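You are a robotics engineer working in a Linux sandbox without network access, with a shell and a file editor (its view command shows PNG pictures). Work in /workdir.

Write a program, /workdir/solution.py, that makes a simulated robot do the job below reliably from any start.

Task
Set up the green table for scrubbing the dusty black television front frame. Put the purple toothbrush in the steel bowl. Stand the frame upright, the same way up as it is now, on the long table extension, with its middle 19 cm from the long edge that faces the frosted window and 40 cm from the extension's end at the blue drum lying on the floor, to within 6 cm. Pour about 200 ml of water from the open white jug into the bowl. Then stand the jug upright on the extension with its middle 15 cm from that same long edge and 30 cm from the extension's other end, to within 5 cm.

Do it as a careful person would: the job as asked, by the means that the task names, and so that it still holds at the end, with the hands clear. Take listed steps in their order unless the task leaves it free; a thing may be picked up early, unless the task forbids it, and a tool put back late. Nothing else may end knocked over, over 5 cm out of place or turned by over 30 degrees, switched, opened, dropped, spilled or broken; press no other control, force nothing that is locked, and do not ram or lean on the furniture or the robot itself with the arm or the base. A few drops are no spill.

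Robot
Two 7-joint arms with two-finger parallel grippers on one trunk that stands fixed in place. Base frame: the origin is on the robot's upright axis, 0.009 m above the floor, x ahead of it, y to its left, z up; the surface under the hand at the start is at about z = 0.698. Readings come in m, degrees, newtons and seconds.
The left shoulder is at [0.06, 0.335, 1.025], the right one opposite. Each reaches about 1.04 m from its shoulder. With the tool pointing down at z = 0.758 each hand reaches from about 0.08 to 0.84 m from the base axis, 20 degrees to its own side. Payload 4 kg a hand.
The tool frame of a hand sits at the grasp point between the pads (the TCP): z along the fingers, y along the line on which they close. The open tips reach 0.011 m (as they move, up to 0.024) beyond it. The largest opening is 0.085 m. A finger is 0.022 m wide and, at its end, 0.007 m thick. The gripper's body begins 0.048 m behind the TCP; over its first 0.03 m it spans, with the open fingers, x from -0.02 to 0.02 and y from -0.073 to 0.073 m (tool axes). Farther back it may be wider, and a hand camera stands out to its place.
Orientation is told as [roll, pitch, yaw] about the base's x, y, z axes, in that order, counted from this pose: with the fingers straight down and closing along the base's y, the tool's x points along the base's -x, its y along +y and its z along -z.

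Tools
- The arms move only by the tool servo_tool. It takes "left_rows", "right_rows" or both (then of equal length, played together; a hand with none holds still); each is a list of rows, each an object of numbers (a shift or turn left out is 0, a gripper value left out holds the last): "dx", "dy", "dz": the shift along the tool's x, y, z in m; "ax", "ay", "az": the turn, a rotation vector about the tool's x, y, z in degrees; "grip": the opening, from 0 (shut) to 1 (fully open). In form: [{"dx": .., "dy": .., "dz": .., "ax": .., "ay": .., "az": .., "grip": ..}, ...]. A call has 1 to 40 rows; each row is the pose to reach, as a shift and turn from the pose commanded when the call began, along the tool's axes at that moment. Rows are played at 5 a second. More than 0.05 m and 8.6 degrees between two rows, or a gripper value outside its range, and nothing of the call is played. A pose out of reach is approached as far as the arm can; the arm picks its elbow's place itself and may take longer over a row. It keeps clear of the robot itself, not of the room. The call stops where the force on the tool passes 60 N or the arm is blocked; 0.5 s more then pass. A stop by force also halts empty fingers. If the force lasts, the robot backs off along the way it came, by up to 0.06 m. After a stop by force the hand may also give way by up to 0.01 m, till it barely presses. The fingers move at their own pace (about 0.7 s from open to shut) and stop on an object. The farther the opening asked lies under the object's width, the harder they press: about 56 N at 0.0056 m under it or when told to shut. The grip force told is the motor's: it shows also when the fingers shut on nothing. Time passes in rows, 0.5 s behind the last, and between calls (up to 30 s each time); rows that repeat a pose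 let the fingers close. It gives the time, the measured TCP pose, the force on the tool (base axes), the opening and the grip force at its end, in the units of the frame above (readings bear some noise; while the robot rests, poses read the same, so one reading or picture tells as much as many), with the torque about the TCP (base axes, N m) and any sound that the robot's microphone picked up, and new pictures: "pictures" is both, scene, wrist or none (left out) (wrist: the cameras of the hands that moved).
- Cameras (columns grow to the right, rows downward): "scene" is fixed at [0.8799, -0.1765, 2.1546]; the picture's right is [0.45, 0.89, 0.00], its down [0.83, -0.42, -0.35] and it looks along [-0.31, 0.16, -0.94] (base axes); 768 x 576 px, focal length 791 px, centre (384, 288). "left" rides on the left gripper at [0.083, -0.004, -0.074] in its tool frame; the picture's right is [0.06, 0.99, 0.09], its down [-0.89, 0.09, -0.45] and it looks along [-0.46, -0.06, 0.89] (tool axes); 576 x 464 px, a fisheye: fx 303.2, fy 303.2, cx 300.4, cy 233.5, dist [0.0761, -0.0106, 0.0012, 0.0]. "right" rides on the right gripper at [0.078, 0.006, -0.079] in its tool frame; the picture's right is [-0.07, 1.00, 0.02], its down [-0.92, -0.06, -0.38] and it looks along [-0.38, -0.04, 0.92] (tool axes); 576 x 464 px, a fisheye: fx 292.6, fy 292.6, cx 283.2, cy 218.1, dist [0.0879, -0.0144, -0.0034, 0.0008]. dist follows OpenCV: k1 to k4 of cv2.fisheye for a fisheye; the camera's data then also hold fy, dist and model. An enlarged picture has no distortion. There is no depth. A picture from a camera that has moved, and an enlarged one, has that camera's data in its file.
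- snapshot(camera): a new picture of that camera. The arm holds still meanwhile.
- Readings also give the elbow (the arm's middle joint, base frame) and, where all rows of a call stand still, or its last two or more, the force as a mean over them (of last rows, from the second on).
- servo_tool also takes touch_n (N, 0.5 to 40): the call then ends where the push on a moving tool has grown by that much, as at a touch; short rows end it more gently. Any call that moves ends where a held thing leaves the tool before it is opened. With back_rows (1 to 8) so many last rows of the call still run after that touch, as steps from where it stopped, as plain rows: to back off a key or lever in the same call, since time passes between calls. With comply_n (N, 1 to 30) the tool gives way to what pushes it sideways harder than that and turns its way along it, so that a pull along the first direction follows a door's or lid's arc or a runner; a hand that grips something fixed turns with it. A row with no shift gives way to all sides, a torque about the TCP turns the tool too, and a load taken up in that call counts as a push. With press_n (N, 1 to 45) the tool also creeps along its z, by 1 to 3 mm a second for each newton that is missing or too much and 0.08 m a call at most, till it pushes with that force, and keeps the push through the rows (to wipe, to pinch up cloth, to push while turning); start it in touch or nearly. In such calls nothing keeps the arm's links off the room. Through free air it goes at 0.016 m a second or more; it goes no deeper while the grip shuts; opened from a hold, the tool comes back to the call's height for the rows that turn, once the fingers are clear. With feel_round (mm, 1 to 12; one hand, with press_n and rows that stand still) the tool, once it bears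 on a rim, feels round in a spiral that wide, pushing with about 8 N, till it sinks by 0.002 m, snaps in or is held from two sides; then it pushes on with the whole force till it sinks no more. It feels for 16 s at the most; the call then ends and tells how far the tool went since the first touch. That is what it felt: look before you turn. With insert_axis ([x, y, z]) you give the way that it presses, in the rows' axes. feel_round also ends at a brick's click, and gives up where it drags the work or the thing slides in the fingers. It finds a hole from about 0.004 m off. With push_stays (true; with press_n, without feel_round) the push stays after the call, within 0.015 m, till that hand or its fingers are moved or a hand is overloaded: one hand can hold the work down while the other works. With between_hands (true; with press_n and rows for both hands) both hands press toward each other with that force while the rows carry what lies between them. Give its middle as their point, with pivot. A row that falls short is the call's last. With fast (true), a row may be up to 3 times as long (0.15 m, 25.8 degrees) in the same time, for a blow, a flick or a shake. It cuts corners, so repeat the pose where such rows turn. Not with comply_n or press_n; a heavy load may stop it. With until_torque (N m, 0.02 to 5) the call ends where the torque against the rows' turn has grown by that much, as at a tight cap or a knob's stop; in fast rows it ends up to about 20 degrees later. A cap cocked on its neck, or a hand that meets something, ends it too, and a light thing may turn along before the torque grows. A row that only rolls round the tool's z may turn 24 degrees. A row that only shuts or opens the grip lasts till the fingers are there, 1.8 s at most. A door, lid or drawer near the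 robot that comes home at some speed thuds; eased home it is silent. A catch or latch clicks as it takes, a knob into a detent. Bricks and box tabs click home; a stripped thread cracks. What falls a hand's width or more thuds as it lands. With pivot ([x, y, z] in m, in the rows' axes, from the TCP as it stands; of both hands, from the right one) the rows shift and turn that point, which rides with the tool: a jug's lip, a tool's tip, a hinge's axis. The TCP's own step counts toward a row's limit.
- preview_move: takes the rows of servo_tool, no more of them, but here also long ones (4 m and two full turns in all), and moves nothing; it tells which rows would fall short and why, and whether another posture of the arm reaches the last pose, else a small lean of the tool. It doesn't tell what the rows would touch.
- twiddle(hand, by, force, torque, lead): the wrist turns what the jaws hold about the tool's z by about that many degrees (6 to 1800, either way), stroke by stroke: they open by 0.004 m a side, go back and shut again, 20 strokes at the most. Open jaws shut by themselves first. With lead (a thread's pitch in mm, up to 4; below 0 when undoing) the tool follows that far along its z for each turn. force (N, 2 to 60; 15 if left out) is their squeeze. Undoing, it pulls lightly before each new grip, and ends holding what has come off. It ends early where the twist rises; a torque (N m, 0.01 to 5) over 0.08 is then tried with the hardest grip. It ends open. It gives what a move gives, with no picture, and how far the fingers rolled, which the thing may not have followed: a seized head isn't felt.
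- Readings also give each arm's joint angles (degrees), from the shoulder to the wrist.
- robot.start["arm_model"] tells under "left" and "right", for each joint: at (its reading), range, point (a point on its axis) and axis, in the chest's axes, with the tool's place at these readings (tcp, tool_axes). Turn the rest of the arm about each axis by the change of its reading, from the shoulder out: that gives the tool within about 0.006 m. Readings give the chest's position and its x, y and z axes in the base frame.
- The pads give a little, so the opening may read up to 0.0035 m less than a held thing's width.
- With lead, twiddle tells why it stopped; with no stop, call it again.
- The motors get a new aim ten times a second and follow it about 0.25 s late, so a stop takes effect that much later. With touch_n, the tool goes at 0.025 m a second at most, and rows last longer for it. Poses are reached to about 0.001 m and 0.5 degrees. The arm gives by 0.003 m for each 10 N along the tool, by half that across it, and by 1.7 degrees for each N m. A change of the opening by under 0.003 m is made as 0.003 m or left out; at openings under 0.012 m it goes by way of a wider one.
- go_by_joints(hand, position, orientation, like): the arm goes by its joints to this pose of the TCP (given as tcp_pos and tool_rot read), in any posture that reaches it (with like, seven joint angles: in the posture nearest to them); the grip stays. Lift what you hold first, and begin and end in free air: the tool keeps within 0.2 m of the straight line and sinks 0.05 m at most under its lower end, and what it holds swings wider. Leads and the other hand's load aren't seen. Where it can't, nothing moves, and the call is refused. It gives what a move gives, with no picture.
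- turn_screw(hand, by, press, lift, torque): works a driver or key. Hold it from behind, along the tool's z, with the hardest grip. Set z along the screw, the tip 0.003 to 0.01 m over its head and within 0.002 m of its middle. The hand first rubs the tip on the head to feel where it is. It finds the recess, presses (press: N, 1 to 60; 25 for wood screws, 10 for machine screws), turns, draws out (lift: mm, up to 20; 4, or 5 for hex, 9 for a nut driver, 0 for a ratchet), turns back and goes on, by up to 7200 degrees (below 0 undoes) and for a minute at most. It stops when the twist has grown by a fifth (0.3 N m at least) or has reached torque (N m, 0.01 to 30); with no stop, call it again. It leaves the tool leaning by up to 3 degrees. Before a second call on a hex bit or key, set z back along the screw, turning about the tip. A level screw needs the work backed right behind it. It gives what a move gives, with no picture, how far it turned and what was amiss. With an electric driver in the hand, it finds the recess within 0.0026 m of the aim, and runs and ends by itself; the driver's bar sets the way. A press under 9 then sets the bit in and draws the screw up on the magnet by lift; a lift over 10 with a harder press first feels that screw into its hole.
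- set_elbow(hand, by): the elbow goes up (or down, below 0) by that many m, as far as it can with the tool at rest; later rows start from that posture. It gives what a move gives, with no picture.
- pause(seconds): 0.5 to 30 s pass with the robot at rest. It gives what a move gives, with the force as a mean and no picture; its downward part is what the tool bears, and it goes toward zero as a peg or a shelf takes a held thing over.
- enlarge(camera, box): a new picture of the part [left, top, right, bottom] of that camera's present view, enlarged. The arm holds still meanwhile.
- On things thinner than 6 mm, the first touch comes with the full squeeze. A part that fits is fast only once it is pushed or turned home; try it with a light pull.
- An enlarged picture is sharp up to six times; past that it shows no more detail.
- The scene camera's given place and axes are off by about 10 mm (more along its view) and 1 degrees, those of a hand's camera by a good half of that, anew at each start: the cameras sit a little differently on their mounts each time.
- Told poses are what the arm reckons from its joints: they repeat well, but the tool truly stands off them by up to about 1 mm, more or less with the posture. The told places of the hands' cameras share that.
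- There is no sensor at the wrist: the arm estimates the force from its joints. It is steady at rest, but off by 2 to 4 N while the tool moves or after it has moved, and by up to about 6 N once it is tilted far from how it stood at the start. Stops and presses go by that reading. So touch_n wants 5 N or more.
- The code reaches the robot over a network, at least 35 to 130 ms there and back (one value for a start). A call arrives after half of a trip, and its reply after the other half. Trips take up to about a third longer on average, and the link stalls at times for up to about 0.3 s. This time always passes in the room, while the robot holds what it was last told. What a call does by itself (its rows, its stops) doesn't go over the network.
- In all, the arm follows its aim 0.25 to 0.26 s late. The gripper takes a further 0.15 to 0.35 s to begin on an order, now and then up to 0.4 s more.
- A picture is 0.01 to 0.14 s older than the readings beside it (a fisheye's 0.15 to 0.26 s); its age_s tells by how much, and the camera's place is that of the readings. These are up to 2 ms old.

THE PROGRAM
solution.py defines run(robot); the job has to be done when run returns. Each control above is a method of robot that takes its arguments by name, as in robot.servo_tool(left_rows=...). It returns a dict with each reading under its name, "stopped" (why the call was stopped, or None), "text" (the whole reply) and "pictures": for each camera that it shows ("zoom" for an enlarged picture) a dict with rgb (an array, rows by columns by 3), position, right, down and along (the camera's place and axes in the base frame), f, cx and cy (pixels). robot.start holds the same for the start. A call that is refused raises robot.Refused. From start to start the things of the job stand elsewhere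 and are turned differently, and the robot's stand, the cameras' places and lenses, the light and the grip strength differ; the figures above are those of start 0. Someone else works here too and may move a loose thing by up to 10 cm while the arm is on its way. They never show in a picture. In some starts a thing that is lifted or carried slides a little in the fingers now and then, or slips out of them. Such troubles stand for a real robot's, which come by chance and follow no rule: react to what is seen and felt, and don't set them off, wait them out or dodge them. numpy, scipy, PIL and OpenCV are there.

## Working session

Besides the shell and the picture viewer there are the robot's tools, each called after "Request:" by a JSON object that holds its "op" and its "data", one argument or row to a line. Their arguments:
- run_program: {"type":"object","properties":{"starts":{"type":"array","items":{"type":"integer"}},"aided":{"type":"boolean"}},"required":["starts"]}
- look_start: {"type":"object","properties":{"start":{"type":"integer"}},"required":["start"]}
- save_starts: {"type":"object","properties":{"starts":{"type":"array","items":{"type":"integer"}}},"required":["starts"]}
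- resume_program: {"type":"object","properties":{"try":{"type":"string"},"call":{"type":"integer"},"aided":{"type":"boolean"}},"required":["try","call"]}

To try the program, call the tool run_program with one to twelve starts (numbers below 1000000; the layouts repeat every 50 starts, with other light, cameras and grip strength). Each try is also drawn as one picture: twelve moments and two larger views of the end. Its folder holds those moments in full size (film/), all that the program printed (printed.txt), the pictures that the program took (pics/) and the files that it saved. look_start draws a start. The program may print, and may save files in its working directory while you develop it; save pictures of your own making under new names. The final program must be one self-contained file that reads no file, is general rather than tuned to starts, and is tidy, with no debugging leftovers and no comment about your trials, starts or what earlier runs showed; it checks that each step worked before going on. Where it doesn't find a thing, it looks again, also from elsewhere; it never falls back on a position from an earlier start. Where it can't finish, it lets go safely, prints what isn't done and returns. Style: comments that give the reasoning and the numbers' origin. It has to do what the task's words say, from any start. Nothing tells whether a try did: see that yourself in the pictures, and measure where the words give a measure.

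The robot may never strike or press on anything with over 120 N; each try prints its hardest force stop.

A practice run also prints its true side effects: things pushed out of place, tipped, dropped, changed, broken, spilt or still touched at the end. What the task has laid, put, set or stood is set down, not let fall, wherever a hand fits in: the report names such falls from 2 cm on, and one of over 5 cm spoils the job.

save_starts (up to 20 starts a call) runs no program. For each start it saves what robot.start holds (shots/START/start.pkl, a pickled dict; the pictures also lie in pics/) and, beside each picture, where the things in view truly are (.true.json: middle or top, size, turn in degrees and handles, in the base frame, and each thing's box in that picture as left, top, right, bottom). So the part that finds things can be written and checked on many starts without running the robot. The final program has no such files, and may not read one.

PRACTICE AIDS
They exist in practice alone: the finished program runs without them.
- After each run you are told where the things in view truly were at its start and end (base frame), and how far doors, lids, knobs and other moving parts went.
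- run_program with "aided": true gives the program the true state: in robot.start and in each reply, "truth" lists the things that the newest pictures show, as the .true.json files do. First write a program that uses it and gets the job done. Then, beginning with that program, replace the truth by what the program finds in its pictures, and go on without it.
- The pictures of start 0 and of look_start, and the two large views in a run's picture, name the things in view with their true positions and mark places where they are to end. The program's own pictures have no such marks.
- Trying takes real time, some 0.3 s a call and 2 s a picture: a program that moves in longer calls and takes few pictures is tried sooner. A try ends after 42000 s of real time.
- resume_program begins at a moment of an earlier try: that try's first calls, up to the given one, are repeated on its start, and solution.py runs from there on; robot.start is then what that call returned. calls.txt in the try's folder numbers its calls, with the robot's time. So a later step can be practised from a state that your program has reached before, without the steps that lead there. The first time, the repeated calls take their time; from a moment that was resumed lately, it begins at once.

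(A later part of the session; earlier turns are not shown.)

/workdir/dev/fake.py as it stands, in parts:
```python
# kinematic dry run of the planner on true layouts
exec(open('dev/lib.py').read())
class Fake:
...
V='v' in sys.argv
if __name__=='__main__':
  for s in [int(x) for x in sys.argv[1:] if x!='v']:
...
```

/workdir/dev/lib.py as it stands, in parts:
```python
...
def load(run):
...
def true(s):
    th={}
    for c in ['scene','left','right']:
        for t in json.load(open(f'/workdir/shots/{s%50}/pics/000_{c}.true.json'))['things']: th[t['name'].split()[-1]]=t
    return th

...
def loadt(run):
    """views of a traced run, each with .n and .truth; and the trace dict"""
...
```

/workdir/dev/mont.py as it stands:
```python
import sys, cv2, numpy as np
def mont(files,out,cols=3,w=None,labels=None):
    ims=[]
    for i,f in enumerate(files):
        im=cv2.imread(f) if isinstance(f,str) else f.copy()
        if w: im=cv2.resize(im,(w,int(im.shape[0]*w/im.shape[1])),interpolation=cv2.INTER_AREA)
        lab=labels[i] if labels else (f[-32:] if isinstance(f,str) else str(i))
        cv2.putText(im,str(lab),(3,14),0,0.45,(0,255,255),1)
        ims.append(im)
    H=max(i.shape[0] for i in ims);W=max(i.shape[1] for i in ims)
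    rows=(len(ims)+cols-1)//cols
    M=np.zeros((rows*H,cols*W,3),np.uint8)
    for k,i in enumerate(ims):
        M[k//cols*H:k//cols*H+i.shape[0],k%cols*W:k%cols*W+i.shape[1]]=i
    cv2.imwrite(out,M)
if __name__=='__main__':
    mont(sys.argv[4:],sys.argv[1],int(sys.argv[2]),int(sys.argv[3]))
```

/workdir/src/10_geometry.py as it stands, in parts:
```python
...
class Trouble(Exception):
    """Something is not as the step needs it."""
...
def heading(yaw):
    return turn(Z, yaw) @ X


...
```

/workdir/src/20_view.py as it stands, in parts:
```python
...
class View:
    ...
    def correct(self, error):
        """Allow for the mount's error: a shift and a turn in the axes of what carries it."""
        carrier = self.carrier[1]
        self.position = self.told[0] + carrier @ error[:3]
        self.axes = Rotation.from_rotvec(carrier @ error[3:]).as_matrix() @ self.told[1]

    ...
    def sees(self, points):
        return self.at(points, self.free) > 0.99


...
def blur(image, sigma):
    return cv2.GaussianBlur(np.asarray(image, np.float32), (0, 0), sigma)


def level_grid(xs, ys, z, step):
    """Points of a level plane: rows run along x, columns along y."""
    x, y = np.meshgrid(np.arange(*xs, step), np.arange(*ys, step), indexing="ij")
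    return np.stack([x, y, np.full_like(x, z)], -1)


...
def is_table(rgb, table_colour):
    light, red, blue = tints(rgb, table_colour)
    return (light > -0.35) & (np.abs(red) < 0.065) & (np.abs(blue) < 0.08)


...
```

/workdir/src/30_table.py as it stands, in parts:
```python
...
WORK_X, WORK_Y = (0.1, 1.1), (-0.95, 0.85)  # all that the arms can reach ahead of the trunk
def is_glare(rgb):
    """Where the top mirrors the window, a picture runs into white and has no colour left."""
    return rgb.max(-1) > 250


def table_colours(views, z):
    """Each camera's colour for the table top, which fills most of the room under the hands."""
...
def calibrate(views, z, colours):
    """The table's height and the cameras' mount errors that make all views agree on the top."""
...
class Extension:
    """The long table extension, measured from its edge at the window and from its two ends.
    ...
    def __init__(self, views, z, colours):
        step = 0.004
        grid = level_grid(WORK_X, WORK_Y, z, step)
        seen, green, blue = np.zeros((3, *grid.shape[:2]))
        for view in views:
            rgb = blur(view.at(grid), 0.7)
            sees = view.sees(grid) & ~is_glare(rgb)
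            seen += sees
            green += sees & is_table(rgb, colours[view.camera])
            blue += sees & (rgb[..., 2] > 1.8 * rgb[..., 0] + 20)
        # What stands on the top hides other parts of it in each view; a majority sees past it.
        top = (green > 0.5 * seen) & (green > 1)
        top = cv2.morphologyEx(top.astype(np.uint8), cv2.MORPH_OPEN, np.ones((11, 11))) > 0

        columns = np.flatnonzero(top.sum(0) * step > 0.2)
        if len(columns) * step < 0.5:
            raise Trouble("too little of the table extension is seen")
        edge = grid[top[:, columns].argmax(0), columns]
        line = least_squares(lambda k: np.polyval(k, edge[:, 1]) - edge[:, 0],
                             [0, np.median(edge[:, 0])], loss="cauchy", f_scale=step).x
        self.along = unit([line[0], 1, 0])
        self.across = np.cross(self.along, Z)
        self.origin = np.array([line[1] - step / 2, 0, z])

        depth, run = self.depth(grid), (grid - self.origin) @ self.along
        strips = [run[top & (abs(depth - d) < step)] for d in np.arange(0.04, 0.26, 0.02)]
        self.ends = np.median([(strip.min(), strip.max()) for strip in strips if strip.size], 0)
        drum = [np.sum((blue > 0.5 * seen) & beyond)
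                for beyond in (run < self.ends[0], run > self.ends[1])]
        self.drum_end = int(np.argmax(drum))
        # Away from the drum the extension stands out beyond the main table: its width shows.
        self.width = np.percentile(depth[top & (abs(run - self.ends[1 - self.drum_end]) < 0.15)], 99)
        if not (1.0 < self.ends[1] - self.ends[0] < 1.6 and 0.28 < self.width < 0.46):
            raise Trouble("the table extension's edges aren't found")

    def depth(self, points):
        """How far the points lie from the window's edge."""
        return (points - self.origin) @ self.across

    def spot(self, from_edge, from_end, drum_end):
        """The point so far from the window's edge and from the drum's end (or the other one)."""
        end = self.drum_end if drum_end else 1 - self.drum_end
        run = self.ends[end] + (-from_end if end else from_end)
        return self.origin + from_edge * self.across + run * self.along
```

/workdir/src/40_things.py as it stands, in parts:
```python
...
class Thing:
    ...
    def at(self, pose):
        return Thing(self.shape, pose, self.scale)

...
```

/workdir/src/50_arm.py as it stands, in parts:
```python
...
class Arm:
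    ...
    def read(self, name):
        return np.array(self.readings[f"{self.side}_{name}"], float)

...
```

Request:
{"op": "run_program", "data": {
  "starts": [52,53,54,55,56,58,59,62,63,64,71,75]
}}

```text
start 52: the program ran to its end; ended at 267 s after 135 calls; force stops 0; side effects: none; picture: runs/019_start52/film.png
truly, at the start (base frame, m): purple toothbrush middle [0.779, -0.037, 0.726], turned 20.0 degrees; wash bowl middle [0.619, -0.242, 0.763], turned -94.0 degrees; television front frame middle [0.783, 0.188, 0.883], turned -75.0 degrees; table extension top [0.458, -0.092, 0.718], turned -94.0 degrees; water jug middle [0.342, -0.182, 0.852], turned -92.0 degrees
truly, at the end (base frame, m): purple toothbrush middle [0.592, -0.252, 0.779], turned 21.0 degrees; wash bowl middle [0.622, -0.241, 0.763], turned -93.0 degrees; television front frame middle [0.474, 0.148, 0.883], turned -78.0 degrees; table extension top [0.458, -0.092, 0.718], turned -94.0 degrees; water jug middle [0.397, -0.433, 0.852], turned -170.0 degrees
truly, parts that move: pliers handle turns from 0 (shut) to 32 (open) degrees: 0.1 at the start, 0.1 to 0.1 on the way, 0.1 at the end; television channel up key slides from 0 (shut) to 2 (open) mm: -0 at the start, -0 to -0 on the way, -0 at the end; television channel down key slides from 0 (shut) to 2 (open) mm: -0 at the start, -0 to -0 on the way, -0 at the end; television volume up key slides from 0 (shut) to 2 (open) mm: -0 at the start, -0 to -0 on the way, -0 at the end; television volume down key slides from 0 (shut) to 2 (open) mm: -0 at the start, -0 to -0 on the way, -0 at the end; television menu key slides from 0 (shut) to 2 (open) mm: -0 at the start, -0 to -0 on the way, -0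 at the end
All is done; about 200 ml are in the bowl.

start 53: the program ran to its end; ended at 266 s after 133 calls; force stops 0; side effects: none; picture: runs/019_start53/film.png
truly, at the start (base frame, m): purple toothbrush middle [0.822, 0.061, 0.732], turned 29.0 degrees; wash bowl middle [0.72, -0.136, 0.769], turned 87.0 degrees; television front frame middle [0.791, 0.283, 0.889], turned -66.0 degrees; table extension top [0.514, -0.044, 0.724], turned -84.0 degrees; water jug middle [0.417, -0.221, 0.858], turned -63.0 degrees
truly, at the end (base frame, m): purple toothbrush middle [0.693, -0.151, 0.785], turned 29.0 degrees; wash bowl middle [0.721, -0.135, 0.769], turned 86.0 degrees; television front frame middle [0.491, 0.198, 0.889], turned -70.0 degrees; table extension top [0.514, -0.044, 0.724], turned -84.0 degrees; water jug middle [0.509, -0.395, 0.858], turned -170.0 degrees
truly, parts that move: pliers handle turns from 0 (shut) to 32 (open) degrees: 0.1 at the start, 0.1 to 0.1 on the way, 0.1 at the end; television channel up key slides from 0 (shut) to 2 (open) mm: -0 at the start, -0 to -0 on the way, -0 at the end; television channel down key slides from 0 (shut) to 2 (open) mm: -0 at the start, -0 to -0 on the way, -0 at the end; television volume up key slides from 0 (shut) to 2 (open) mm: -0 at the start, -0 to -0 on the way, -0 at the end; television volume down key slides from 0 (shut) to 2 (open) mm: -0 at the start, -0 to -0 on the way, -0 at the end; television menu key slides from 0 (shut) to 2 (open) mm: -0 at the start, -0 to -0 on the way, -0 at the end
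All is done; about 200 ml are in the bowl.

start 54: the program ran to its end; ended at 264 s after 129 calls; force stops 0; side effects: none; picture: runs/019_start54/film.png
truly, at the start (base frame, m): purple toothbrush middle [0.745, -0.104, 0.731], turned 18.0 degrees; wash bowl middle [0.598, -0.293, 0.769], turned -106.0 degrees; television front frame middle [0.76, 0.124, 0.891], turned -77.0 degrees; table extension top [0.416, -0.145, 0.724], turned -96.0 degrees; water jug middle [0.348, -0.329, 0.86], turned -108.0 degrees
truly, at the end (base frame, m): purple toothbrush middle [0.567, -0.303, 0.785], turned 18.0 degrees; wash bowl middle [0.598, -0.293, 0.769], turned -106.0 degrees; television front frame middle [0.442, 0.107, 0.891], turned -66.0 degrees; table extension top [0.416, -0.145, 0.724], turned -96.0 degrees; water jug middle [0.338, -0.493, 0.86], turned 176.0 degrees
truly, parts that move: pliers handle turns from 0 (shut) to 32 (open) degrees: 0.1 at the start, 0.1 to 0.1 on the way, 0.1 at the end; television channel up key slides from 0 (shut) to 2 (open) mm: -0 at the start, -0 to -0 on the way, -0 at the end; television channel down key slides from 0 (shut) to 2 (open) mm: -0 at the start, -0 to -0 on the way, -0 at the end; television volume up key slides from 0 (shut) to 2 (open) mm: -0 at the start, -0 to -0 on the way, -0 at the end; television volume down key slides from 0 (shut) to 2 (open) mm: -0 at the start, -0 to -0 on the way, -0 at the end; television menu key slides from 0 (shut) to 2 (open) mm: -0 at the start, -0 to -0 on the way, -0 at the end; television power key slides from 0 (shut) to 2 (open) mm: -0 at the start, -0 to -0 on the way, -0 at the end
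All is done; about 200 ml are in the bowl.

start 55: the program ran to its end; ended at 262 s after 139 calls; force stops 0; side effects: none; picture: runs/019_start55/film.png
truly, at the start (base frame, m): purple toothbrush middle [0.766, -0.08, 0.72], turned 18.0 degrees; wash bowl middle [0.649, -0.295, 0.757], turned 177.0 degrees; television front frame middle [0.779, 0.144, 0.876], turned -77.0 degrees; table extension top [0.443, -0.122, 0.712], turned -96.0 degrees; water jug middle [0.328, -0.199, 0.846], turned 160.0 degrees
truly, at the end (base frame, m): purple toothbrush middle [0.623, -0.299, 0.772], turned 19.0 degrees; wash bowl middle [0.655, -0.292, 0.757], turned 176.0 degrees; television front frame middle [0.462, 0.116, 0.876], turned -81.0 degrees; table extension top [0.443, -0.122, 0.712], turned -96.0 degrees; water jug middle [0.385, -0.351, 0.846], turned -156.0 degrees
truly, parts that move: pliers handle turns from 0 (shut) to 32 (open) degrees: 0.1 at the start, 0.1 to 0.1 on the way, 0.1 at the end; television channel up key slides from 0 (shut) to 2 (open) mm: -0 at the start, -0 to -0 on the way, -0 at the end; television channel down key slides from 0 (shut) to 2 (open) mm: -0 at the start, -0 to -0 on the way, -0 at the end; television volume up key slides from 0 (shut) to 2 (open) mm: -0 at the start, -0 to -0 on the way, -0 at the end; television volume down key slides from 0 (shut) to 2 (open) mm: -0 at the start, -0 to -0 on the way, -0 at the end; television menu key slides from 0 (shut) to 2 (open) mm: -0 at the start, -0 to -0 on the way, -0 at the end; television power key slides from 0 (shut) to 2 (open) mm: -0 at the start, -0 to -0 on the way, -0 at the end
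All is done; about 200 ml are in the bowl.

start 56: the program ran to its end; ended at 262 s after 133 calls; force stops 0; side effects: none; picture: runs/019_start56/film.png
truly, at the start (base frame, m): purple toothbrush middle [0.741, -0.004, 0.728], turned 24.0 degrees; wash bowl middle [0.598, -0.203, 0.766], turned -161.0 degrees; television front frame middle [0.733, 0.221, 0.885], turned -72.0 degrees; table extension top [0.424, -0.077, 0.721], turned -90.0 degrees; water jug middle [0.343, -0.257, 0.855], turned -90.0 degrees
truly, at the end (base frame, m): purple toothbrush middle [0.571, -0.214, 0.781], turned 23.0 degrees; wash bowl middle [0.6, -0.202, 0.766], turned -162.0 degrees; television front frame middle [0.421, 0.055, 0.885], turned -30.0 degrees; table extension top [0.424, -0.077, 0.721], turned -90.0 degrees; water jug middle [0.381, -0.421, 0.855], turned -170.0 degrees
truly, parts that move: pliers handle turns from 0 (shut) to 32 (open) degrees: 0.1 at the start, 0.1 to 0.1 on the way, 0.1 at the end; television channel up key slides from 0 (shut) to 2 (open) mm: -0 at the start, -0 to -0 on the way, -0 at the end; television channel down key slides from 0 (shut) to 2 (open) mm: -0 at the start, -0 to -0 on the way, -0 at the end; television volume up key slides from 0 (shut) to 2 (open) mm: -0 at the start, -0 to -0 on the way, -0 at the end; television volume down key slides from 0 (shut) to 2 (open) mm: -0 at the start, -0 to -0 on the way, -0 at the end; television menu key slides from 0 (shut) to 2 (open) mm: -0 at the start, -0 to -0 on the way, -0 at the end; television power key slides from 0 (shut) to 2 (open) mm: -0 at the start, -0 to -0 on the way, -0 at the end
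All is done; about 200 ml are in the bowl.

start 58: the program ran to its end; ended at 264 s after 135 calls; force stops 0; side effects: none; picture: runs/019_start58/film.png
truly, at the start (base frame, m): purple toothbrush middle [0.791, 0.03, 0.733], turned 28.0 degrees; wash bowl middle [0.687, -0.186, 0.771], turned 172.0 degrees; television front frame middle [0.766, 0.253, 0.89], turned -68.0 degrees; table extension top [0.479, -0.065, 0.726], turned -86.0 degrees; water jug middle [0.377, -0.224, 0.86], turned -22.0 degrees
truly, at the end (base frame, m): purple toothbrush middle [0.661, -0.2, 0.786], turned 28.0 degrees; wash bowl middle [0.689, -0.185, 0.771], turned 172.0 degrees; television front frame middle [0.464, 0.177, 0.89], turned -72.0 degrees; table extension top [0.479, -0.065, 0.726], turned -86.0 degrees; water jug middle [0.467, -0.415, 0.86], turned -170.0 degrees
truly, parts that move: pliers handle turns from 0 (shut) to 32 (open) degrees: 0.1 at the start, 0.1 to 0.1 on the way, 0.1 at the end; television channel up key slides from 0 (shut) to 2 (open) mm: -0 at the start, -0 to -0 on the way, -0 at the end; television channel down key slides from 0 (shut) to 2 (open) mm: -0 at the start, -0 to -0 on the way, -0 at the end; television volume up key slides from 0 (shut) to 2 (open) mm: -0 at the start, -0 to -0 on the way, -0 at the end; television volume down key slides from 0 (shut) to 2 (open) mm: -0 at the start, -0 to -0 on the way, -0 at the end; television menu key slides from 0 (shut) to 2 (open) mm: -0 at the start, -0 to -0 on the way, -0 at the end; television power key slides from 0 (shut) to 2 (open) mm: -0 at the start, -0 to -0 on the way, -0 at the end
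All is done; about 200 ml are in the bowl.

start 59: the program ran to its end; ended at 270 s after 145 calls; force stops 0; side effects: none; picture: runs/019_start59/film.png
truly, at the start (base frame, m): purple toothbrush middle [0.799, -0.011, 0.73], turned 18.0 degrees; wash bowl middle [0.632, -0.21, 0.767], turned -96.0 degrees; television front frame middle [0.812, 0.213, 0.886], turned -77.0 degrees; table extension top [0.477, -0.053, 0.722], turned -96.0 degrees; water jug middle [0.425, -0.239, 0.856], turned 87.0 degrees
truly, at the end (base frame, m): purple toothbrush middle [0.614, -0.232, 0.782], turned 49.0 degrees; wash bowl middle [0.634, -0.208, 0.767], turned -96.0 degrees; television front frame middle [0.503, 0.175, 0.886], turned -81.0 degrees; table extension top [0.477, -0.053, 0.722], turned -96.0 degrees; water jug middle [0.402, -0.397, 0.856], turned -168.0 degrees
truly, parts that move: pliers handle turns from 0 (shut) to 32 (open) degrees: 0.1 at the start, 0.1 to 0.1 on the way, 0.1 at the end; television channel up key slides from 0 (shut) to 2 (open) mm: -0 at the start, -0 to -0 on the way, -0 at the end; television channel down key slides from 0 (shut) to 2 (open) mm: -0 at the start, -0 to -0 on the way, -0 at the end; television volume up key slides from 0 (shut) to 2 (open) mm: -0 at the start, -0 to -0 on the way, -0 at the end; television volume down key slides from 0 (shut) to 2 (open) mm: -0 at the start, -0 to -0 on the way, -0 at the end; television menu key slides from 0 (shut) to 2 (open) mm: -0 at the start, -0 to -0 on the way, -0 at the end; television power key slides from 0 (shut) to 2 (open) mm: -0 at the start, -0 to -0 on the way, -0 at the end
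All is done; about 200 ml are in the bowl.

start 62: the program ran to its end; ended at 266 s after 133 calls; force stops 0; side effects: none; picture: runs/019_start62/film.png
truly, at the start (base frame, m): purple toothbrush middle [0.776, 0.05, 0.746], turned 27.0 degrees; wash bowl middle [0.6, -0.148, 0.784], turned 89.0 degrees; television front frame middle [0.755, 0.278, 0.906], turned -69.0 degrees; table extension top [0.456, -0.042, 0.738], turned -87.0 degrees; water jug middle [0.375, -0.185, 0.875], turned -2.0 degrees
truly, at the end (base frame, m): purple toothbrush middle [0.57, -0.16, 0.8], turned 27.0 degrees; wash bowl middle [0.601, -0.148, 0.784], turned 89.0 degrees; television front frame middle [0.436, 0.214, 0.906], turned -58.0 degrees; table extension top [0.456, -0.042, 0.738], turned -87.0 degrees; water jug middle [0.43, -0.409, 0.875], turned -169.0 degrees
truly, parts that move: pliers handle turns from 0 (shut) to 32 (open) degrees: 0.1 at the start, 0.1 to 0.1 on the way, 0.1 at the end; television channel up key slides from 0 (shut) to 2 (open) mm: -0 at the start, -0 to -0 on the way, -0 at the end; television channel down key slides from 0 (shut) to 2 (open) mm: -0 at the start, -0 to -0 on the way, -0 at the end; television volume up key slides from 0 (shut) to 2 (open) mm: -0 at the start, -0 to -0 on the way, -0 at the end; television volume down key slides from 0 (shut) to 2 (open) mm: -0 at the start, -0 to -0 on the way, -0 at the end; television menu key slides from 0 (shut) to 2 (open) mm: -0 at the start, -0 to -0 on the way, -0 at the end; television power key slides from 0 (shut) to 2 (open) mm: -0 at the start, -0 to -0 on the way, -0 at the end
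All is done; about 200 ml are in the bowl.

start 63: the program ran to its end; ended at 299 s after 159 calls; force stops 0; side effects: none; picture: runs/019_start63/film.png
truly, at the start (base frame, m): purple toothbrush middle [0.776, -0.062, 0.737], turned 18.0 degrees; wash bowl middle [0.604, -0.264, 0.775], turned -96.0 degrees; television front frame middle [0.79, 0.166, 0.897], turned -77.0 degrees; table extension top [0.447, -0.104, 0.729], turned -96.0 degrees; water jug middle [0.379, -0.216, 0.866], turned -173.0 degrees
truly, at the end (base frame, m): purple toothbrush middle [0.574, -0.273, 0.791], turned 18.0 degrees; wash bowl middle [0.606, -0.264, 0.775], turned -96.0 degrees; television front frame middle [0.473, 0.14, 0.897], turned -81.0 degrees; table extension top [0.447, -0.104, 0.729], turned -96.0 degrees; water jug middle [0.368, -0.459, 0.866], turned -172.0 degrees
truly, parts that move: pliers handle turns from 0 (shut) to 32 (open) degrees: 0.1 at the start, 0.1 to 0.1 on the way, 0.1 at the end; television channel up key slides from 0 (shut) to 2 (open) mm: -0 at the start, -0 to -0 on the way, -0 at the end; television channel down key slides from 0 (shut) to 2 (open) mm: -0 at the start, -0 to -0 on the way, -0 at the end; television power key slides from 0 (shut) to 2 (open) mm: -0 at the start, -0 to -0 on the way, -0 at the end; television volume up key slides from 0 (shut) to 2 (open) mm: -0 at the start, -0 to -0 on the way, -0 at the end; television volume down key slides from 0 (shut) to 2 (open) mm: -0 at the start, -0 to -0 on the way, -0 at the end; television menu key slides from 0 (shut) to 2 (open) mm: -0 at the start, -0 to -0 on the way, -0 at the end
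While trying to pour the water: the right arm stopped: stopped in row 6 (right hand): the held thing left the tool; the commanded pose is now the measured one.
All is done; about 200 ml are in the bowl.

start 64: the program ran to its end; ended at 264 s after 132 calls; force stops 0; side effects: none; picture: runs/019_start64/film.png
truly, at the start (base frame, m): purple toothbrush middle [0.734, -0.077, 0.722], turned 18.0 degrees; wash bowl middle [0.569, -0.272, 0.758], turned -96.0 degrees; television front frame middle [0.748, 0.143, 0.876], turned -77.0 degrees; table extension top [0.418, -0.118, 0.714], turned -96.0 degrees; water jug middle [0.356, -0.208, 0.846], turned 172.0 degrees; small red screwdriver middle [0.897, -0.051, 0.72], turned 26.0 degrees
truly, at the end (base frame, m): purple toothbrush middle [0.539, -0.28, 0.774], turned 17.0 degrees; wash bowl middle [0.57, -0.272, 0.758], turned -96.0 degrees; television front frame middle [0.448, 0.104, 0.876], turned -80.0 degrees; table extension top [0.418, -0.118, 0.714], turned -96.0 degrees; water jug middle [0.353, -0.443, 0.846], turned -170.0 degrees
truly, parts that move: pliers handle turns from 0 (shut) to 32 (open) degrees: 0.1 at the start, 0.1 to 0.1 on the way, 0.1 at the end; television channel up key slides from 0 (shut) to 1 (open) mm: -0 at the start, -0 to -0 on the way, -0 at the end; television channel down key slides from 0 (shut) to 1 (open) mm: -0 at the start, -0 to -0 on the way, -0 at the end; television volume up key slides from 0 (shut) to 1 (open) mm: -0 at the start, -0 to -0 on the way, -0 at the end; television volume down key slides from 0 (shut) to 1 (open) mm: -0 at the start, -0 to -0 on the way, -0 at the end; television menu key slides from 0 (shut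) to 1 (open) mm: -0 at the start, -0 to -0 on the way, -0 at the end; television power key slides from 0 (shut) to 1 (open) mm: -0 at the start, -0 to -0 on the way, -0 at the end
All is done; about 200 ml are in the bowl.

start 71: the program ran to its end; ended at 316 s after 160 calls; force stops 0; side effects: none; picture: runs/019_start71/film.png
truly, at the start (base frame, m): purple toothbrush middle [0.822, 0.064, 0.745], turned 26.0 degrees; wash bowl middle [0.68, -0.16, 0.783], turned -88.0 degrees; television front frame middle [0.804, 0.293, 0.905], turned -69.0 degrees; table extension top [0.502, -0.023, 0.737], turned -88.0 degrees; water jug middle [0.453, -0.126, 0.874], turned 3.0 degrees
truly, at the end (base frame, m): purple toothbrush middle [0.728, -0.144, 0.799], turned 26.0 degrees; wash bowl middle [0.758, -0.129, 0.783], turned -90.0 degrees; television front frame middle [0.491, 0.227, 0.905], turned -73.0 degrees; table extension top [0.502, -0.023, 0.737], turned -88.0 degrees; water jug middle [0.472, -0.387, 0.874], turned -171.0 degrees
truly, parts that move: pliers handle turns from 0 (shut) to 32 (open) degrees: 0.1 at the start, 0.1 to 0.1 on the way, 0.1 at the end; television channel up key slides from 0 (shut) to 2 (open) mm: -0 at the start, -0 to -0 on the way, -0 at the end; television channel down key slides from 0 (shut) to 2 (open) mm: -0 at the start, -0 to -0 on the way, -0 at the end; television volume up key slides from 0 (shut) to 2 (open) mm: -0 at the start, -0 to -0 on the way, -0 at the end; television volume down key slides from 0 (shut) to 2 (open) mm: -0 at the start, -0 to -0 on the way, -0 at the end; television menu key slides from 0 (shut) to 2 (open) mm: -0 at the start, -0 to -0 on the way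, -0 at the end; television power key slides from 0 (shut) to 2 (open) mm: -0 at the start, -0 to -0 on the way, -0 at the end
While trying to put the toothbrush in the bowl: there is no clear way to take the toothbrush.
All is done; about 200 ml are in the bowl.

start 75: the program ran to its end; ended at 264 s after 134 calls; force stops 0; side effects: none; picture: runs/019_start75/film.png
truly, at the start (base frame, m): purple toothbrush middle [0.799, 0.146, 0.719], turned 30.0 degrees; wash bowl middle [0.732, -0.087, 0.756], turned -86.0 degrees; television front frame middle [0.765, 0.368, 0.875], turned -65.0 degrees; table extension top [0.492, 0.038, 0.711], turned -84.0 degrees; water jug middle [0.459, -0.154, 0.845], turned 178.0 degrees
truly, at the end (base frame, m): purple toothbrush middle [0.706, -0.103, 0.771], turned 32.0 degrees; wash bowl middle [0.733, -0.086, 0.756], turned -86.0 degrees; television front frame middle [0.467, 0.277, 0.875], turned -54.0 degrees; table extension top [0.492, 0.038, 0.711], turned -84.0 degrees; water jug middle [0.492, -0.316, 0.845], turned -156.0 degrees
truly, parts that move: pliers handle turns from 0 (shut) to 32 (open) degrees: 0.1 at the start, 0.1 to 0.1 on the way, 0.1 at the end; television channel up key slides from 0 (shut) to 2 (open) mm: -0 at the start, -0 to -0 on the way, -0 at the end; television channel down key slides from 0 (shut) to 2 (open) mm: -0 at the start, -0 to -0 on the way, -0 at the end; television volume up key slides from 0 (shut) to 2 (open) mm: -0 at the start, -0 to -0 on the way, -0 at the end; television volume down key slides from 0 (shut) to 2 (open) mm: -0 at the start, -0 to -0 on the way, -0 at the end; television menu key slides from 0 (shut) to 2 (open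) mm: -0 at the start, -0 to -0 on the way, -0 at the end; television power key slides from 0 (shut) to 2 (open) mm: -0 at the start, -0 to -0 on the way, -0 at the end
All is done; about 200 ml are in the bowl.
```

```bash
cd /workdir; ls runs/019_start55; cat > dev/ext.py <<'EOF'
exec(open('dev/lib.py').read())
def goals(e):
    along=-heading(e['yaw']); across=np.cross(along,Z); o=np.array(e['top'])-across*e['size'][1]/2; h=e['size'][0]/2
    return o+.19*across+(h-.4)*along, o+.15*across+(.3-h)*along
def report(E,s):
    f,j=goals(true(s)['extension'])
    return 'frame goal err %s jug goal err %s len %.3f/%.3f w %.3f'%((1000*(E.spot(.19,.4,True)-f)).round(),(1000*(E.spot(.15,.3,False)-j)).round(),np.ptp(E.ends),true(s)['extension']['size'][0],E.width)
if __name__=='__main__':
  for f in sorted(glob.glob('runs/%s*/trace.pkl'%sys.argv[1])):
    D=pickle.load(open(f,'rb')); s=int(f.split('start')[1].split('/')[0]); E=Extension.__new__(Extension); vars(E).update(D['ext'])
    print(s,report(E,s))
EOF
python3 dev/ext.py 019
```

```text
calls.txt
film
film.png
log.txt
pics
printed.txt
solution.py
times.txt
trace.pkl
52 frame goal err [-6.  2.  2.] jug goal err [-0. -2.  2.] len 1.283/1.280 w 0.371
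53 frame goal err [-2.  2.  2.] jug goal err [-8. -7.  2.] len 1.289/1.280 w 0.374
54 frame goal err [-1.  0.  0.] jug goal err [-3. -5.  0.] len 1.309/1.303 w 0.377
55 frame goal err [-4.  3. -1.] jug goal err [  9. 108.  -1.] len 1.174/1.280 w 0.373
56 frame goal err [  -6. -109.   -0.] jug goal err [-8. -5. -0.] len 1.176/1.280 w 0.378
58 frame goal err [-2.  1. -1.] jug goal err [-6. -9. -1.] len 1.290/1.280 w 0.374
59 frame goal err [-7. -2.  0.] jug goal err [-5. -7.  0.] len 1.285/1.280 w 0.376
62 frame goal err [-4.  2. -1.] jug goal err [ -6. -12.  -1.] len 1.320/1.306 w 0.383
63 frame goal err [-4.  4.  0.] jug goal err [-5. -6.  0.] len 1.312/1.302 w 0.380
64 frame goal err [-4.  4.  2.] jug goal err [-3. -2.  2.] len 1.261/1.255 w 0.362
71 frame goal err [-4.  3. -1.] jug goal err [ -4. -10.  -1.] len 1.317/1.304 w 0.382
75 frame goal err [-6.  2. -0.] jug goal err [-4. -9. -0.] len 1.291/1.280 w 0.376
```

```bash
cd /workdir; cat > dev/t21.py <<'EOF'
exec(open('dev/lib.py').read())
rows=[]
for s in sys.argv[1:]:
    V,D=loadt(s); views=V[:9]; z=D['z']; colours=D['colours']
    step=0.004; grid=level_grid(WORK_X,WORK_Y,z,step)[:190]
    seen,green=np.zeros((2,*grid.shape[:2])); ims=[]
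    for view in views:
        rgb=blur(view.at(grid),0.7); sees=view.sees(grid)&~is_glare(rgb); t=sees&is_table(rgb,colours[view.camera]); seen+=sees; green+=t
        im=(rgb*view.sees(grid)[...,None]).astype(np.uint8)[...,::-1].copy(); e=cv2.morphologyEx(t.astype(np.uint8),cv2.MORPH_GRADIENT,np.ones((2,2)))>0; im[e]=(0,0,255); ims.append(im)
    top=(green>0.5*seen)&(green>1)
    ims.append(np.dstack([top*255,seen*25,green*25]).astype(np.uint8))
    rows.append(np.vstack([np.hstack(ims[i:i+2]) for i in range(0,10,2)]))
cv2.imwrite('/tmp/a.png',np.hstack(rows))
EOF
rm -f /tmp/a.png; python3 dev/t21.py 019_start55 019_start56
```

```text
(no output)
```

View /tmp/a.png

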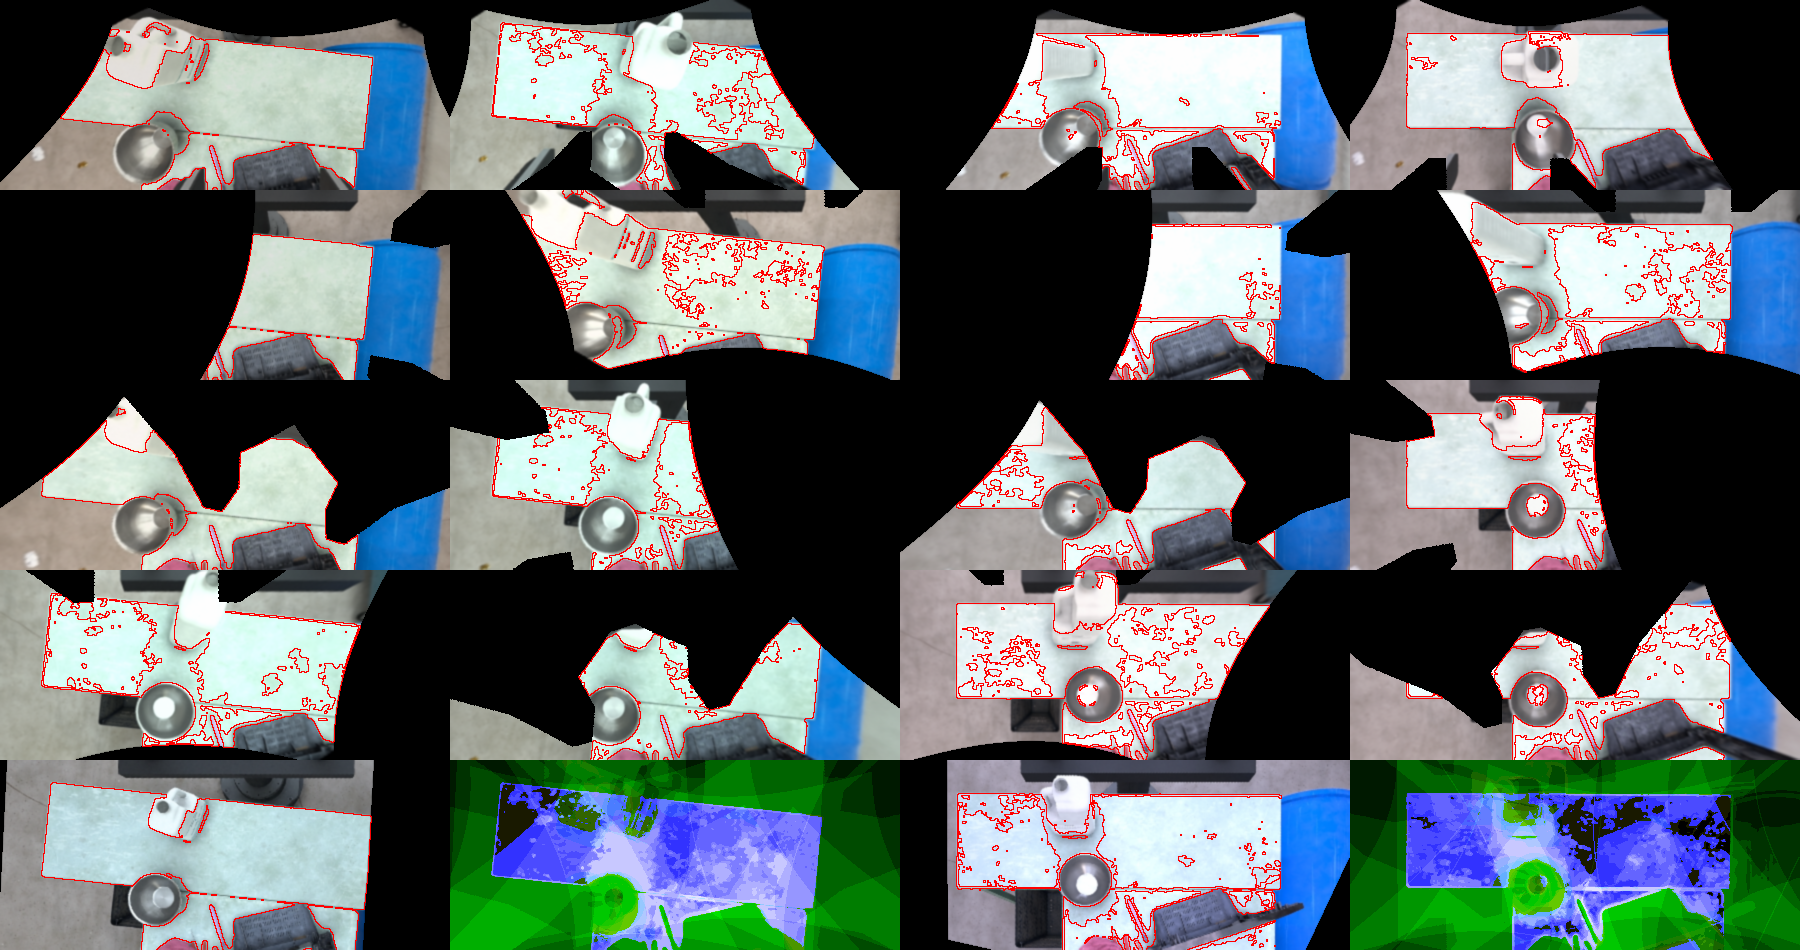

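```bash
cd /workdir && python3 - <<'EOF'
p='src/30_table.py'; s=open(p).read()
a=s.index("        seen, green, blue = np.zeros"); b=s.index("        top = cv2.morphologyEx(top")
s=s[:a]+'''        seen, votes, blue = np.zeros((3, *grid.shape[:2]))
        for view in views:
            rgb, sees = blur(view.at(grid), 0.7), view.sees(grid)
            seen += sees
            # The top is the palest surface here, so glare speaks for it, if only weakly.
            votes += sees * np.select([is_glare(rgb), is_table(rgb, colours[view.camera])], [0.4, 1], -1)
            blue += sees & (rgb[..., 2] > 1.8 * rgb[..., 0] + 20)
        # What stands on the top hides other parts of it in each view; a majority sees past it.
        top = (votes > 0) & (seen > 1)
'''+s[b:]
a=s.index("        self.ends = np.median("); b=s.index("        drum = [")
s=s[:a]+'''        ends = [(strip.min(), strip.max()) for strip in strips if strip.size]
        self.ends = np.median(ends, 0)
'''+s[b:]
a=s.index("        if not (1.0 < self.ends"); b=s.index("    def depth(")
s=s[:a]+'''        # Its ends are straight, and whatever its size it is 3.46 times as long as it is wide.
        ragged = np.median(abs(ends - self.ends), 0).max() > 0.01
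        if ragged or abs(np.ptp(self.ends) / self.width - 3.46) > 0.15:
            raise Trouble("the table extension's edges aren't found")

'''+s[b:]
open(p,'w').write(s)
EOF
cat > dev/t22.py <<'EOF'
import sys; A=sys.argv[1:]; __name__='x'
exec(open('dev/ext.py').read())
for f in sorted(glob.glob('runs/%s*/trace.pkl'%A[0])):
    run=f.split('/')[1]; s=int(run.split('start')[1]); T=true(s); out=[]
    for g in map(float,A[1:]):
        V,D=loadt(run); views=V[:9]
        for v in views: v.rgb=np.clip(v.rgb*g,0,255); v.correct(np.zeros(6))
        try:
            col=table_colours(views,.7); z,e=calibrate(views,.7,col); E=Extension(views,z,col); fg,jg=goals(T['extension'])
            o='z%.0f f%.0f j%.0f r%.2f'%(1000*(z-T['extension']['top'][2]),1000*np.linalg.norm(E.spot(.19,.4,True)-fg),1000*np.linalg.norm(E.spot(.15,.3,False)-jg),np.ptp(E.ends)/E.width)
        except Trouble as t: o='!!'+str(t)[:25]
        out.append(o)
    print(run,' | '.join(out),flush=True)
EOF
export OMP_NUM_THREADS=1 OPENBLAS_NUM_THREADS=1; python3 dev/t22.py 019 1 1.12 0.7 > /tmp/o1 2>&1 & python3 dev/t22.py '01[458]' 1 1.15 > /tmp/o2 2>&1; wait; cat /tmp/o1 /tmp/o2
```

```text
019_start52 z2 f7 j3 r3.45 | !!the table extension's edg | z2 f7 j3 r3.45
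019_start53 z2 f4 j11 r3.44 | z2 f4 j10 r3.46 | z2 f4 j11 r3.45
019_start54 z0 f2 j6 r3.46 | !!the table extension's edg | z0 f2 j6 r3.46
019_start55 z-1 f5 j8 r3.46 | z-1 f4 j6 r3.51 | z-1 f5 j8 r3.46
019_start56 z-0 f6 j10 r3.42 | !!the table extension's edg | z-0 f6 j10 r3.42
019_start58 z-0 f2 j10 r3.45 | z-0 f2 j10 r3.46 | z-0 f2 j10 r3.46
019_start59 z0 f7 j9 r3.43 | !!the table extension's edg | z0 f7 j12 r3.43
019_start62 z-1 f4 j14 r3.45 | z-0 f5 j13 r3.45 | z-1 f4 j14 r3.45
019_start63 z0 f7 j8 r3.46 | !!the table extension's edg | z0 f7 j8 r3.46
019_start64 z2 f6 j4 r3.48 | z2 f6 j4 r3.47 | z2 f6 j4 r3.48
019_start71 z-1 f6 j10 r3.44 | !!the table extension's edg | z-1 f6 j11 r3.45
019_start75 z-0 f6 j10 r3.44 | z-0 f6 j10 r3.44 | z-0 f6 j10 r3.44
014_start0 z-1 f7 j6 r3.47 | !!the table extension's edg
014_start1 z2 f4 j8 r3.44 | z2 f4 j8 r3.44
014_start3 z1 f2 j10 r3.45 | z1 f2 j9 r3.47
014_start4 z-1 f5 j9 r3.46 | !!the table extension's edg
014_start5 z2 f4 j7 r3.47 | !!the table extension's edg
014_start6 z0 f3 j7 r3.44 | z0 f4 j7 r3.44
014_start7 z1 f3 j8 r3.45 | z1 f4 j8 r3.46
014_start8 z2 f4 j4 r3.48 | z2 f3 j5 r3.43
015_start0 z-2 f8 j6 r3.48 | z-1 f9 j5 r3.49
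015_start1 z2 f3 j8 r3.44 | z2 f4 j8 r3.44
015_start15 z0 f5 j7 r3.46 | z0 f5 j9 r3.43
015_start7 z1 f3 j7 r3.47 | z1 f3 j7 r3.46
018_start10 z1 f4 j7 r3.44 | !!the table extension's edg
018_start19 z1 f5 j11 r3.44 | z1 f6 j7 r3.45
018_start24 z-0 f3 j10 r3.45 | !!the table extension's edg
018_start3 z2 f2 j10 r3.44 | z2 f3 j9 r3.45
```

```bash
cd /workdir && cat > dev/t21.py <<'EOF'
exec(open('dev/lib.py').read())
rows=[]; g=float(sys.argv[1])
for s in sys.argv[2:]:
    V,D=loadt(s); views=V[:9]; z=D['z']
    for v in views: v.rgb=np.clip(v.rgb*g,0,255)
    colours=table_colours(views,.7); print(D['colours'],colours)
    step=0.004; grid=level_grid(WORK_X,WORK_Y,z,step)[:190]
    seen,votes=np.zeros((2,*grid.shape[:2])); ims=[]
    for view in views:
        rgb=blur(view.at(grid),0.7); sees=view.sees(grid); v=sees*np.select([is_glare(rgb), is_table(rgb, colours[view.camera])], [0.4, 1], -1); votes+=v; seen+=sees
        im=(rgb*sees[...,None]).astype(np.uint8)[...,::-1].copy(); im[v==1,0]=0; im[v==.4,2]=100; ims.append(im)
    top=(votes>0)&(seen>1)
    ims.append(np.dstack([top*255]*3).astype(np.uint8))
    rows.append(np.vstack([np.hstack(ims[i:i+2]) for i in range(0,10,2)]))
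cv2.imwrite('/tmp/a.png',cv2.resize(np.hstack(rows),None,fx=.75,fy=.75,interpolation=cv2.INTER_AREA))
EOF
rm -f /tmp/a.png; python3 dev/t21.py 1.12 019_start52 019_start54; python3 - <<'EOF'
exec(open('/workdir/dev/lib.py').read())
for f in sorted(glob.glob('runs/01[4589]*/trace.pkl')):
    V,D=loadt(f.split('/')[1]); grid=level_grid((0.35,0.55),(-0.5,0.5),D['z'],0.005)
    print(f[5:-10],[ '%3d/%2d'%(np.median(v.at(grid)[v.sees(grid)].max(-1)),99*is_glare(v.at(grid)[v.sees(grid)]).mean()) if v.sees(grid).any() else '-' for v in [V[i] for i in (0,2,3,4,1,5,6,7,8)]])
EOF
```

```text
{'left': array([217.9688, 208.9092, 192.4395], dtype=float32), 'right': array([180.585 , 222.5293, 225.9536], dtype=float32), 'scene': array([198.0537, 226.3906, 229.375 ], dtype=float32)} {'left': array([232.8998, 223.8146, 205.6206], dtype=float32), 'right': array([183.1211, 226.3538, 229.95  ], dtype=float32), 'scene': array([205.1438, 233.7825, 236.2587], dtype=float32)}
{'left': array([184.3906, 218.8633, 217.1221], dtype=float32), 'right': array([203.8096, 212.1572, 206.5693], dtype=float32), 'scene': array([214.6641, 239.1484, 237.6104], dtype=float32)} {'left': array([199.2375, 237.23  , 234.039 ], dtype=float32), 'right': array([214.3586, 224.2122, 217.6672], dtype=float32), 'scene': array([200.6919, 220.9769, 220.109 ], dtype=float32)}
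014_start0 ['216/ 0', '213/ 0', '230/ 0', '226/ 0', '231/13', '206/ 0', '222/ 0', '235/ 5', '238/20']
014_start1 ['213/ 0', '177/ 0', '209/ 0', '201/ 0', '222/12', '218/ 0', '224/ 7', '223/ 2', '210/ 3']
014_start3 ['197/ 0', '203/ 0', '219/ 0', '219/ 0', '229/14', '212/ 0', '226/11', '231/ 4', '232/ 9']
014_start4 ['227/ 2', '225/ 0', '237/ 0', '230/ 0', '231/ 1', '225/ 2', '234/13', '245/29', '218/ 0']
014_start5 ['223/ 6', '211/ 4', '228/ 0', '222/ 0', '233/14', '217/ 0', '234/ 9', '214/ 0', '216/ 0']
014_start6 ['211/ 1', '207/ 4', '216/ 0', '197/ 0', '222/ 5', '218/ 0', '200/ 0', '206/ 0', '198/ 0']
014_start7 ['216/ 0', '203/ 0', '233/ 1', '218/ 0', '226/ 2', '219/ 0', '226/ 2', '234/ 4', '222/ 0']
014_start8 ['207/ 0', '200/ 0', '214/ 0', '228/ 0', '254/92', '230/ 1', '254/85', '254/94', '254/85']
015_start0 ['216/ 0', '228/ 0', '213/ 0', '222/ 0', '231/13', '241/34', '233/ 3', '238/18', '216/ 0']
015_start1 ['213/ 0', '221/ 0', '222/ 1', '212/ 0', '222/12', '208/ 0', '229/ 2', '206/ 2', '180/ 0']
015_start15 ['201/ 0', '221/ 0', '189/ 0', '208/ 0', '240/15', '225/ 2', '240/19', '221/ 1', '202/ 0']
015_start7 ['216/ 0', '208/ 0', '206/ 0', '218/ 0', '226/ 2', '212/ 0', '214/ 0', '217/ 0', '207/ 0']
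018_start10 ['239/20', '254/77', '224/ 0', '233/ 0', '245/14', '253/58', '254/76', '244/19', '223/ 0']
018_start19 ['221/ 0', '231/ 0', '222/ 0', '246/26', '254/86', '254/78', '248/44', '210/ 0', '227/ 3']
018_start24 ['229/ 0', '232/ 0', '241/23', '253/59', '247/41', '253/65', '252/61', '252/65', '212/ 4']
018_start3 ['197/ 0', '231/ 0', '215/ 0', '211/ 0', '229/14', '225/10', '222/ 1', '213/ 0', '207/ 0']
019_start52 ['212/ 6', '245/27', '253/68', '218/ 0', '219/ 0', '227/ 1', '234/ 0', '223/ 0', '229/ 0']
019_start53 ['239/ 5', '254/93', '249/46', '219/ 0', '233/ 0', '247/39', '238/ 0', '236/ 0', '216/ 0']
019_start54 ['213/ 0', '222/ 0', '234/ 2', '215/ 0', '238/ 9', '209/ 0', '200/ 0', '239/22', '252/57']
019_start55 ['218/ 0', '222/ 0', '245/25', '235/ 0', '253/63', '252/55', '254/69', '241/16', '222/ 1']
019_start56 ['254/71', '254/94', '252/56', '230/ 7', '234/ 0', '237/15', '246/32', '241/13', '254/76']
019_start58 ['236/ 3', '234/ 0', '235/ 4', '235/ 9', '193/ 0', '188/ 0', '186/ 0', '173/ 0', '221/ 1']
019_start59 ['244/25', '253/74', '242/22', '227/ 8', '240/20', '243/28', '253/66', '233/ 2', '233/ 7']
019_start62 ['223/ 2', '215/ 0', '219/ 1', '204/ 0', '215/ 9', '210/ 1', '222/ 2', '230/ 9', '210/ 1']
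019_start63 ['221/ 7', '252/65', '233/ 0', '240/20', '243/28', '233/ 9', '242/18', '232/ 0', '221/ 0']
019_start64 ['206/ 0', '226/ 0', '194/ 0', '210/ 0', '226/ 5', '220/ 0', '228/ 0', '231/ 8', '214/ 0']
019_start71 ['241/36', '254/88', '230/ 8', '224/ 2', '227/ 0', '226/ 0', '223/ 0', '228/ 0', '218/ 0']
019_start75 ['194/ 0', '198/ 0', '214/ 0', '209/ 0', '201/ 0', '204/ 0', '183/ 0', '171/ 0', '207/ 0']
```

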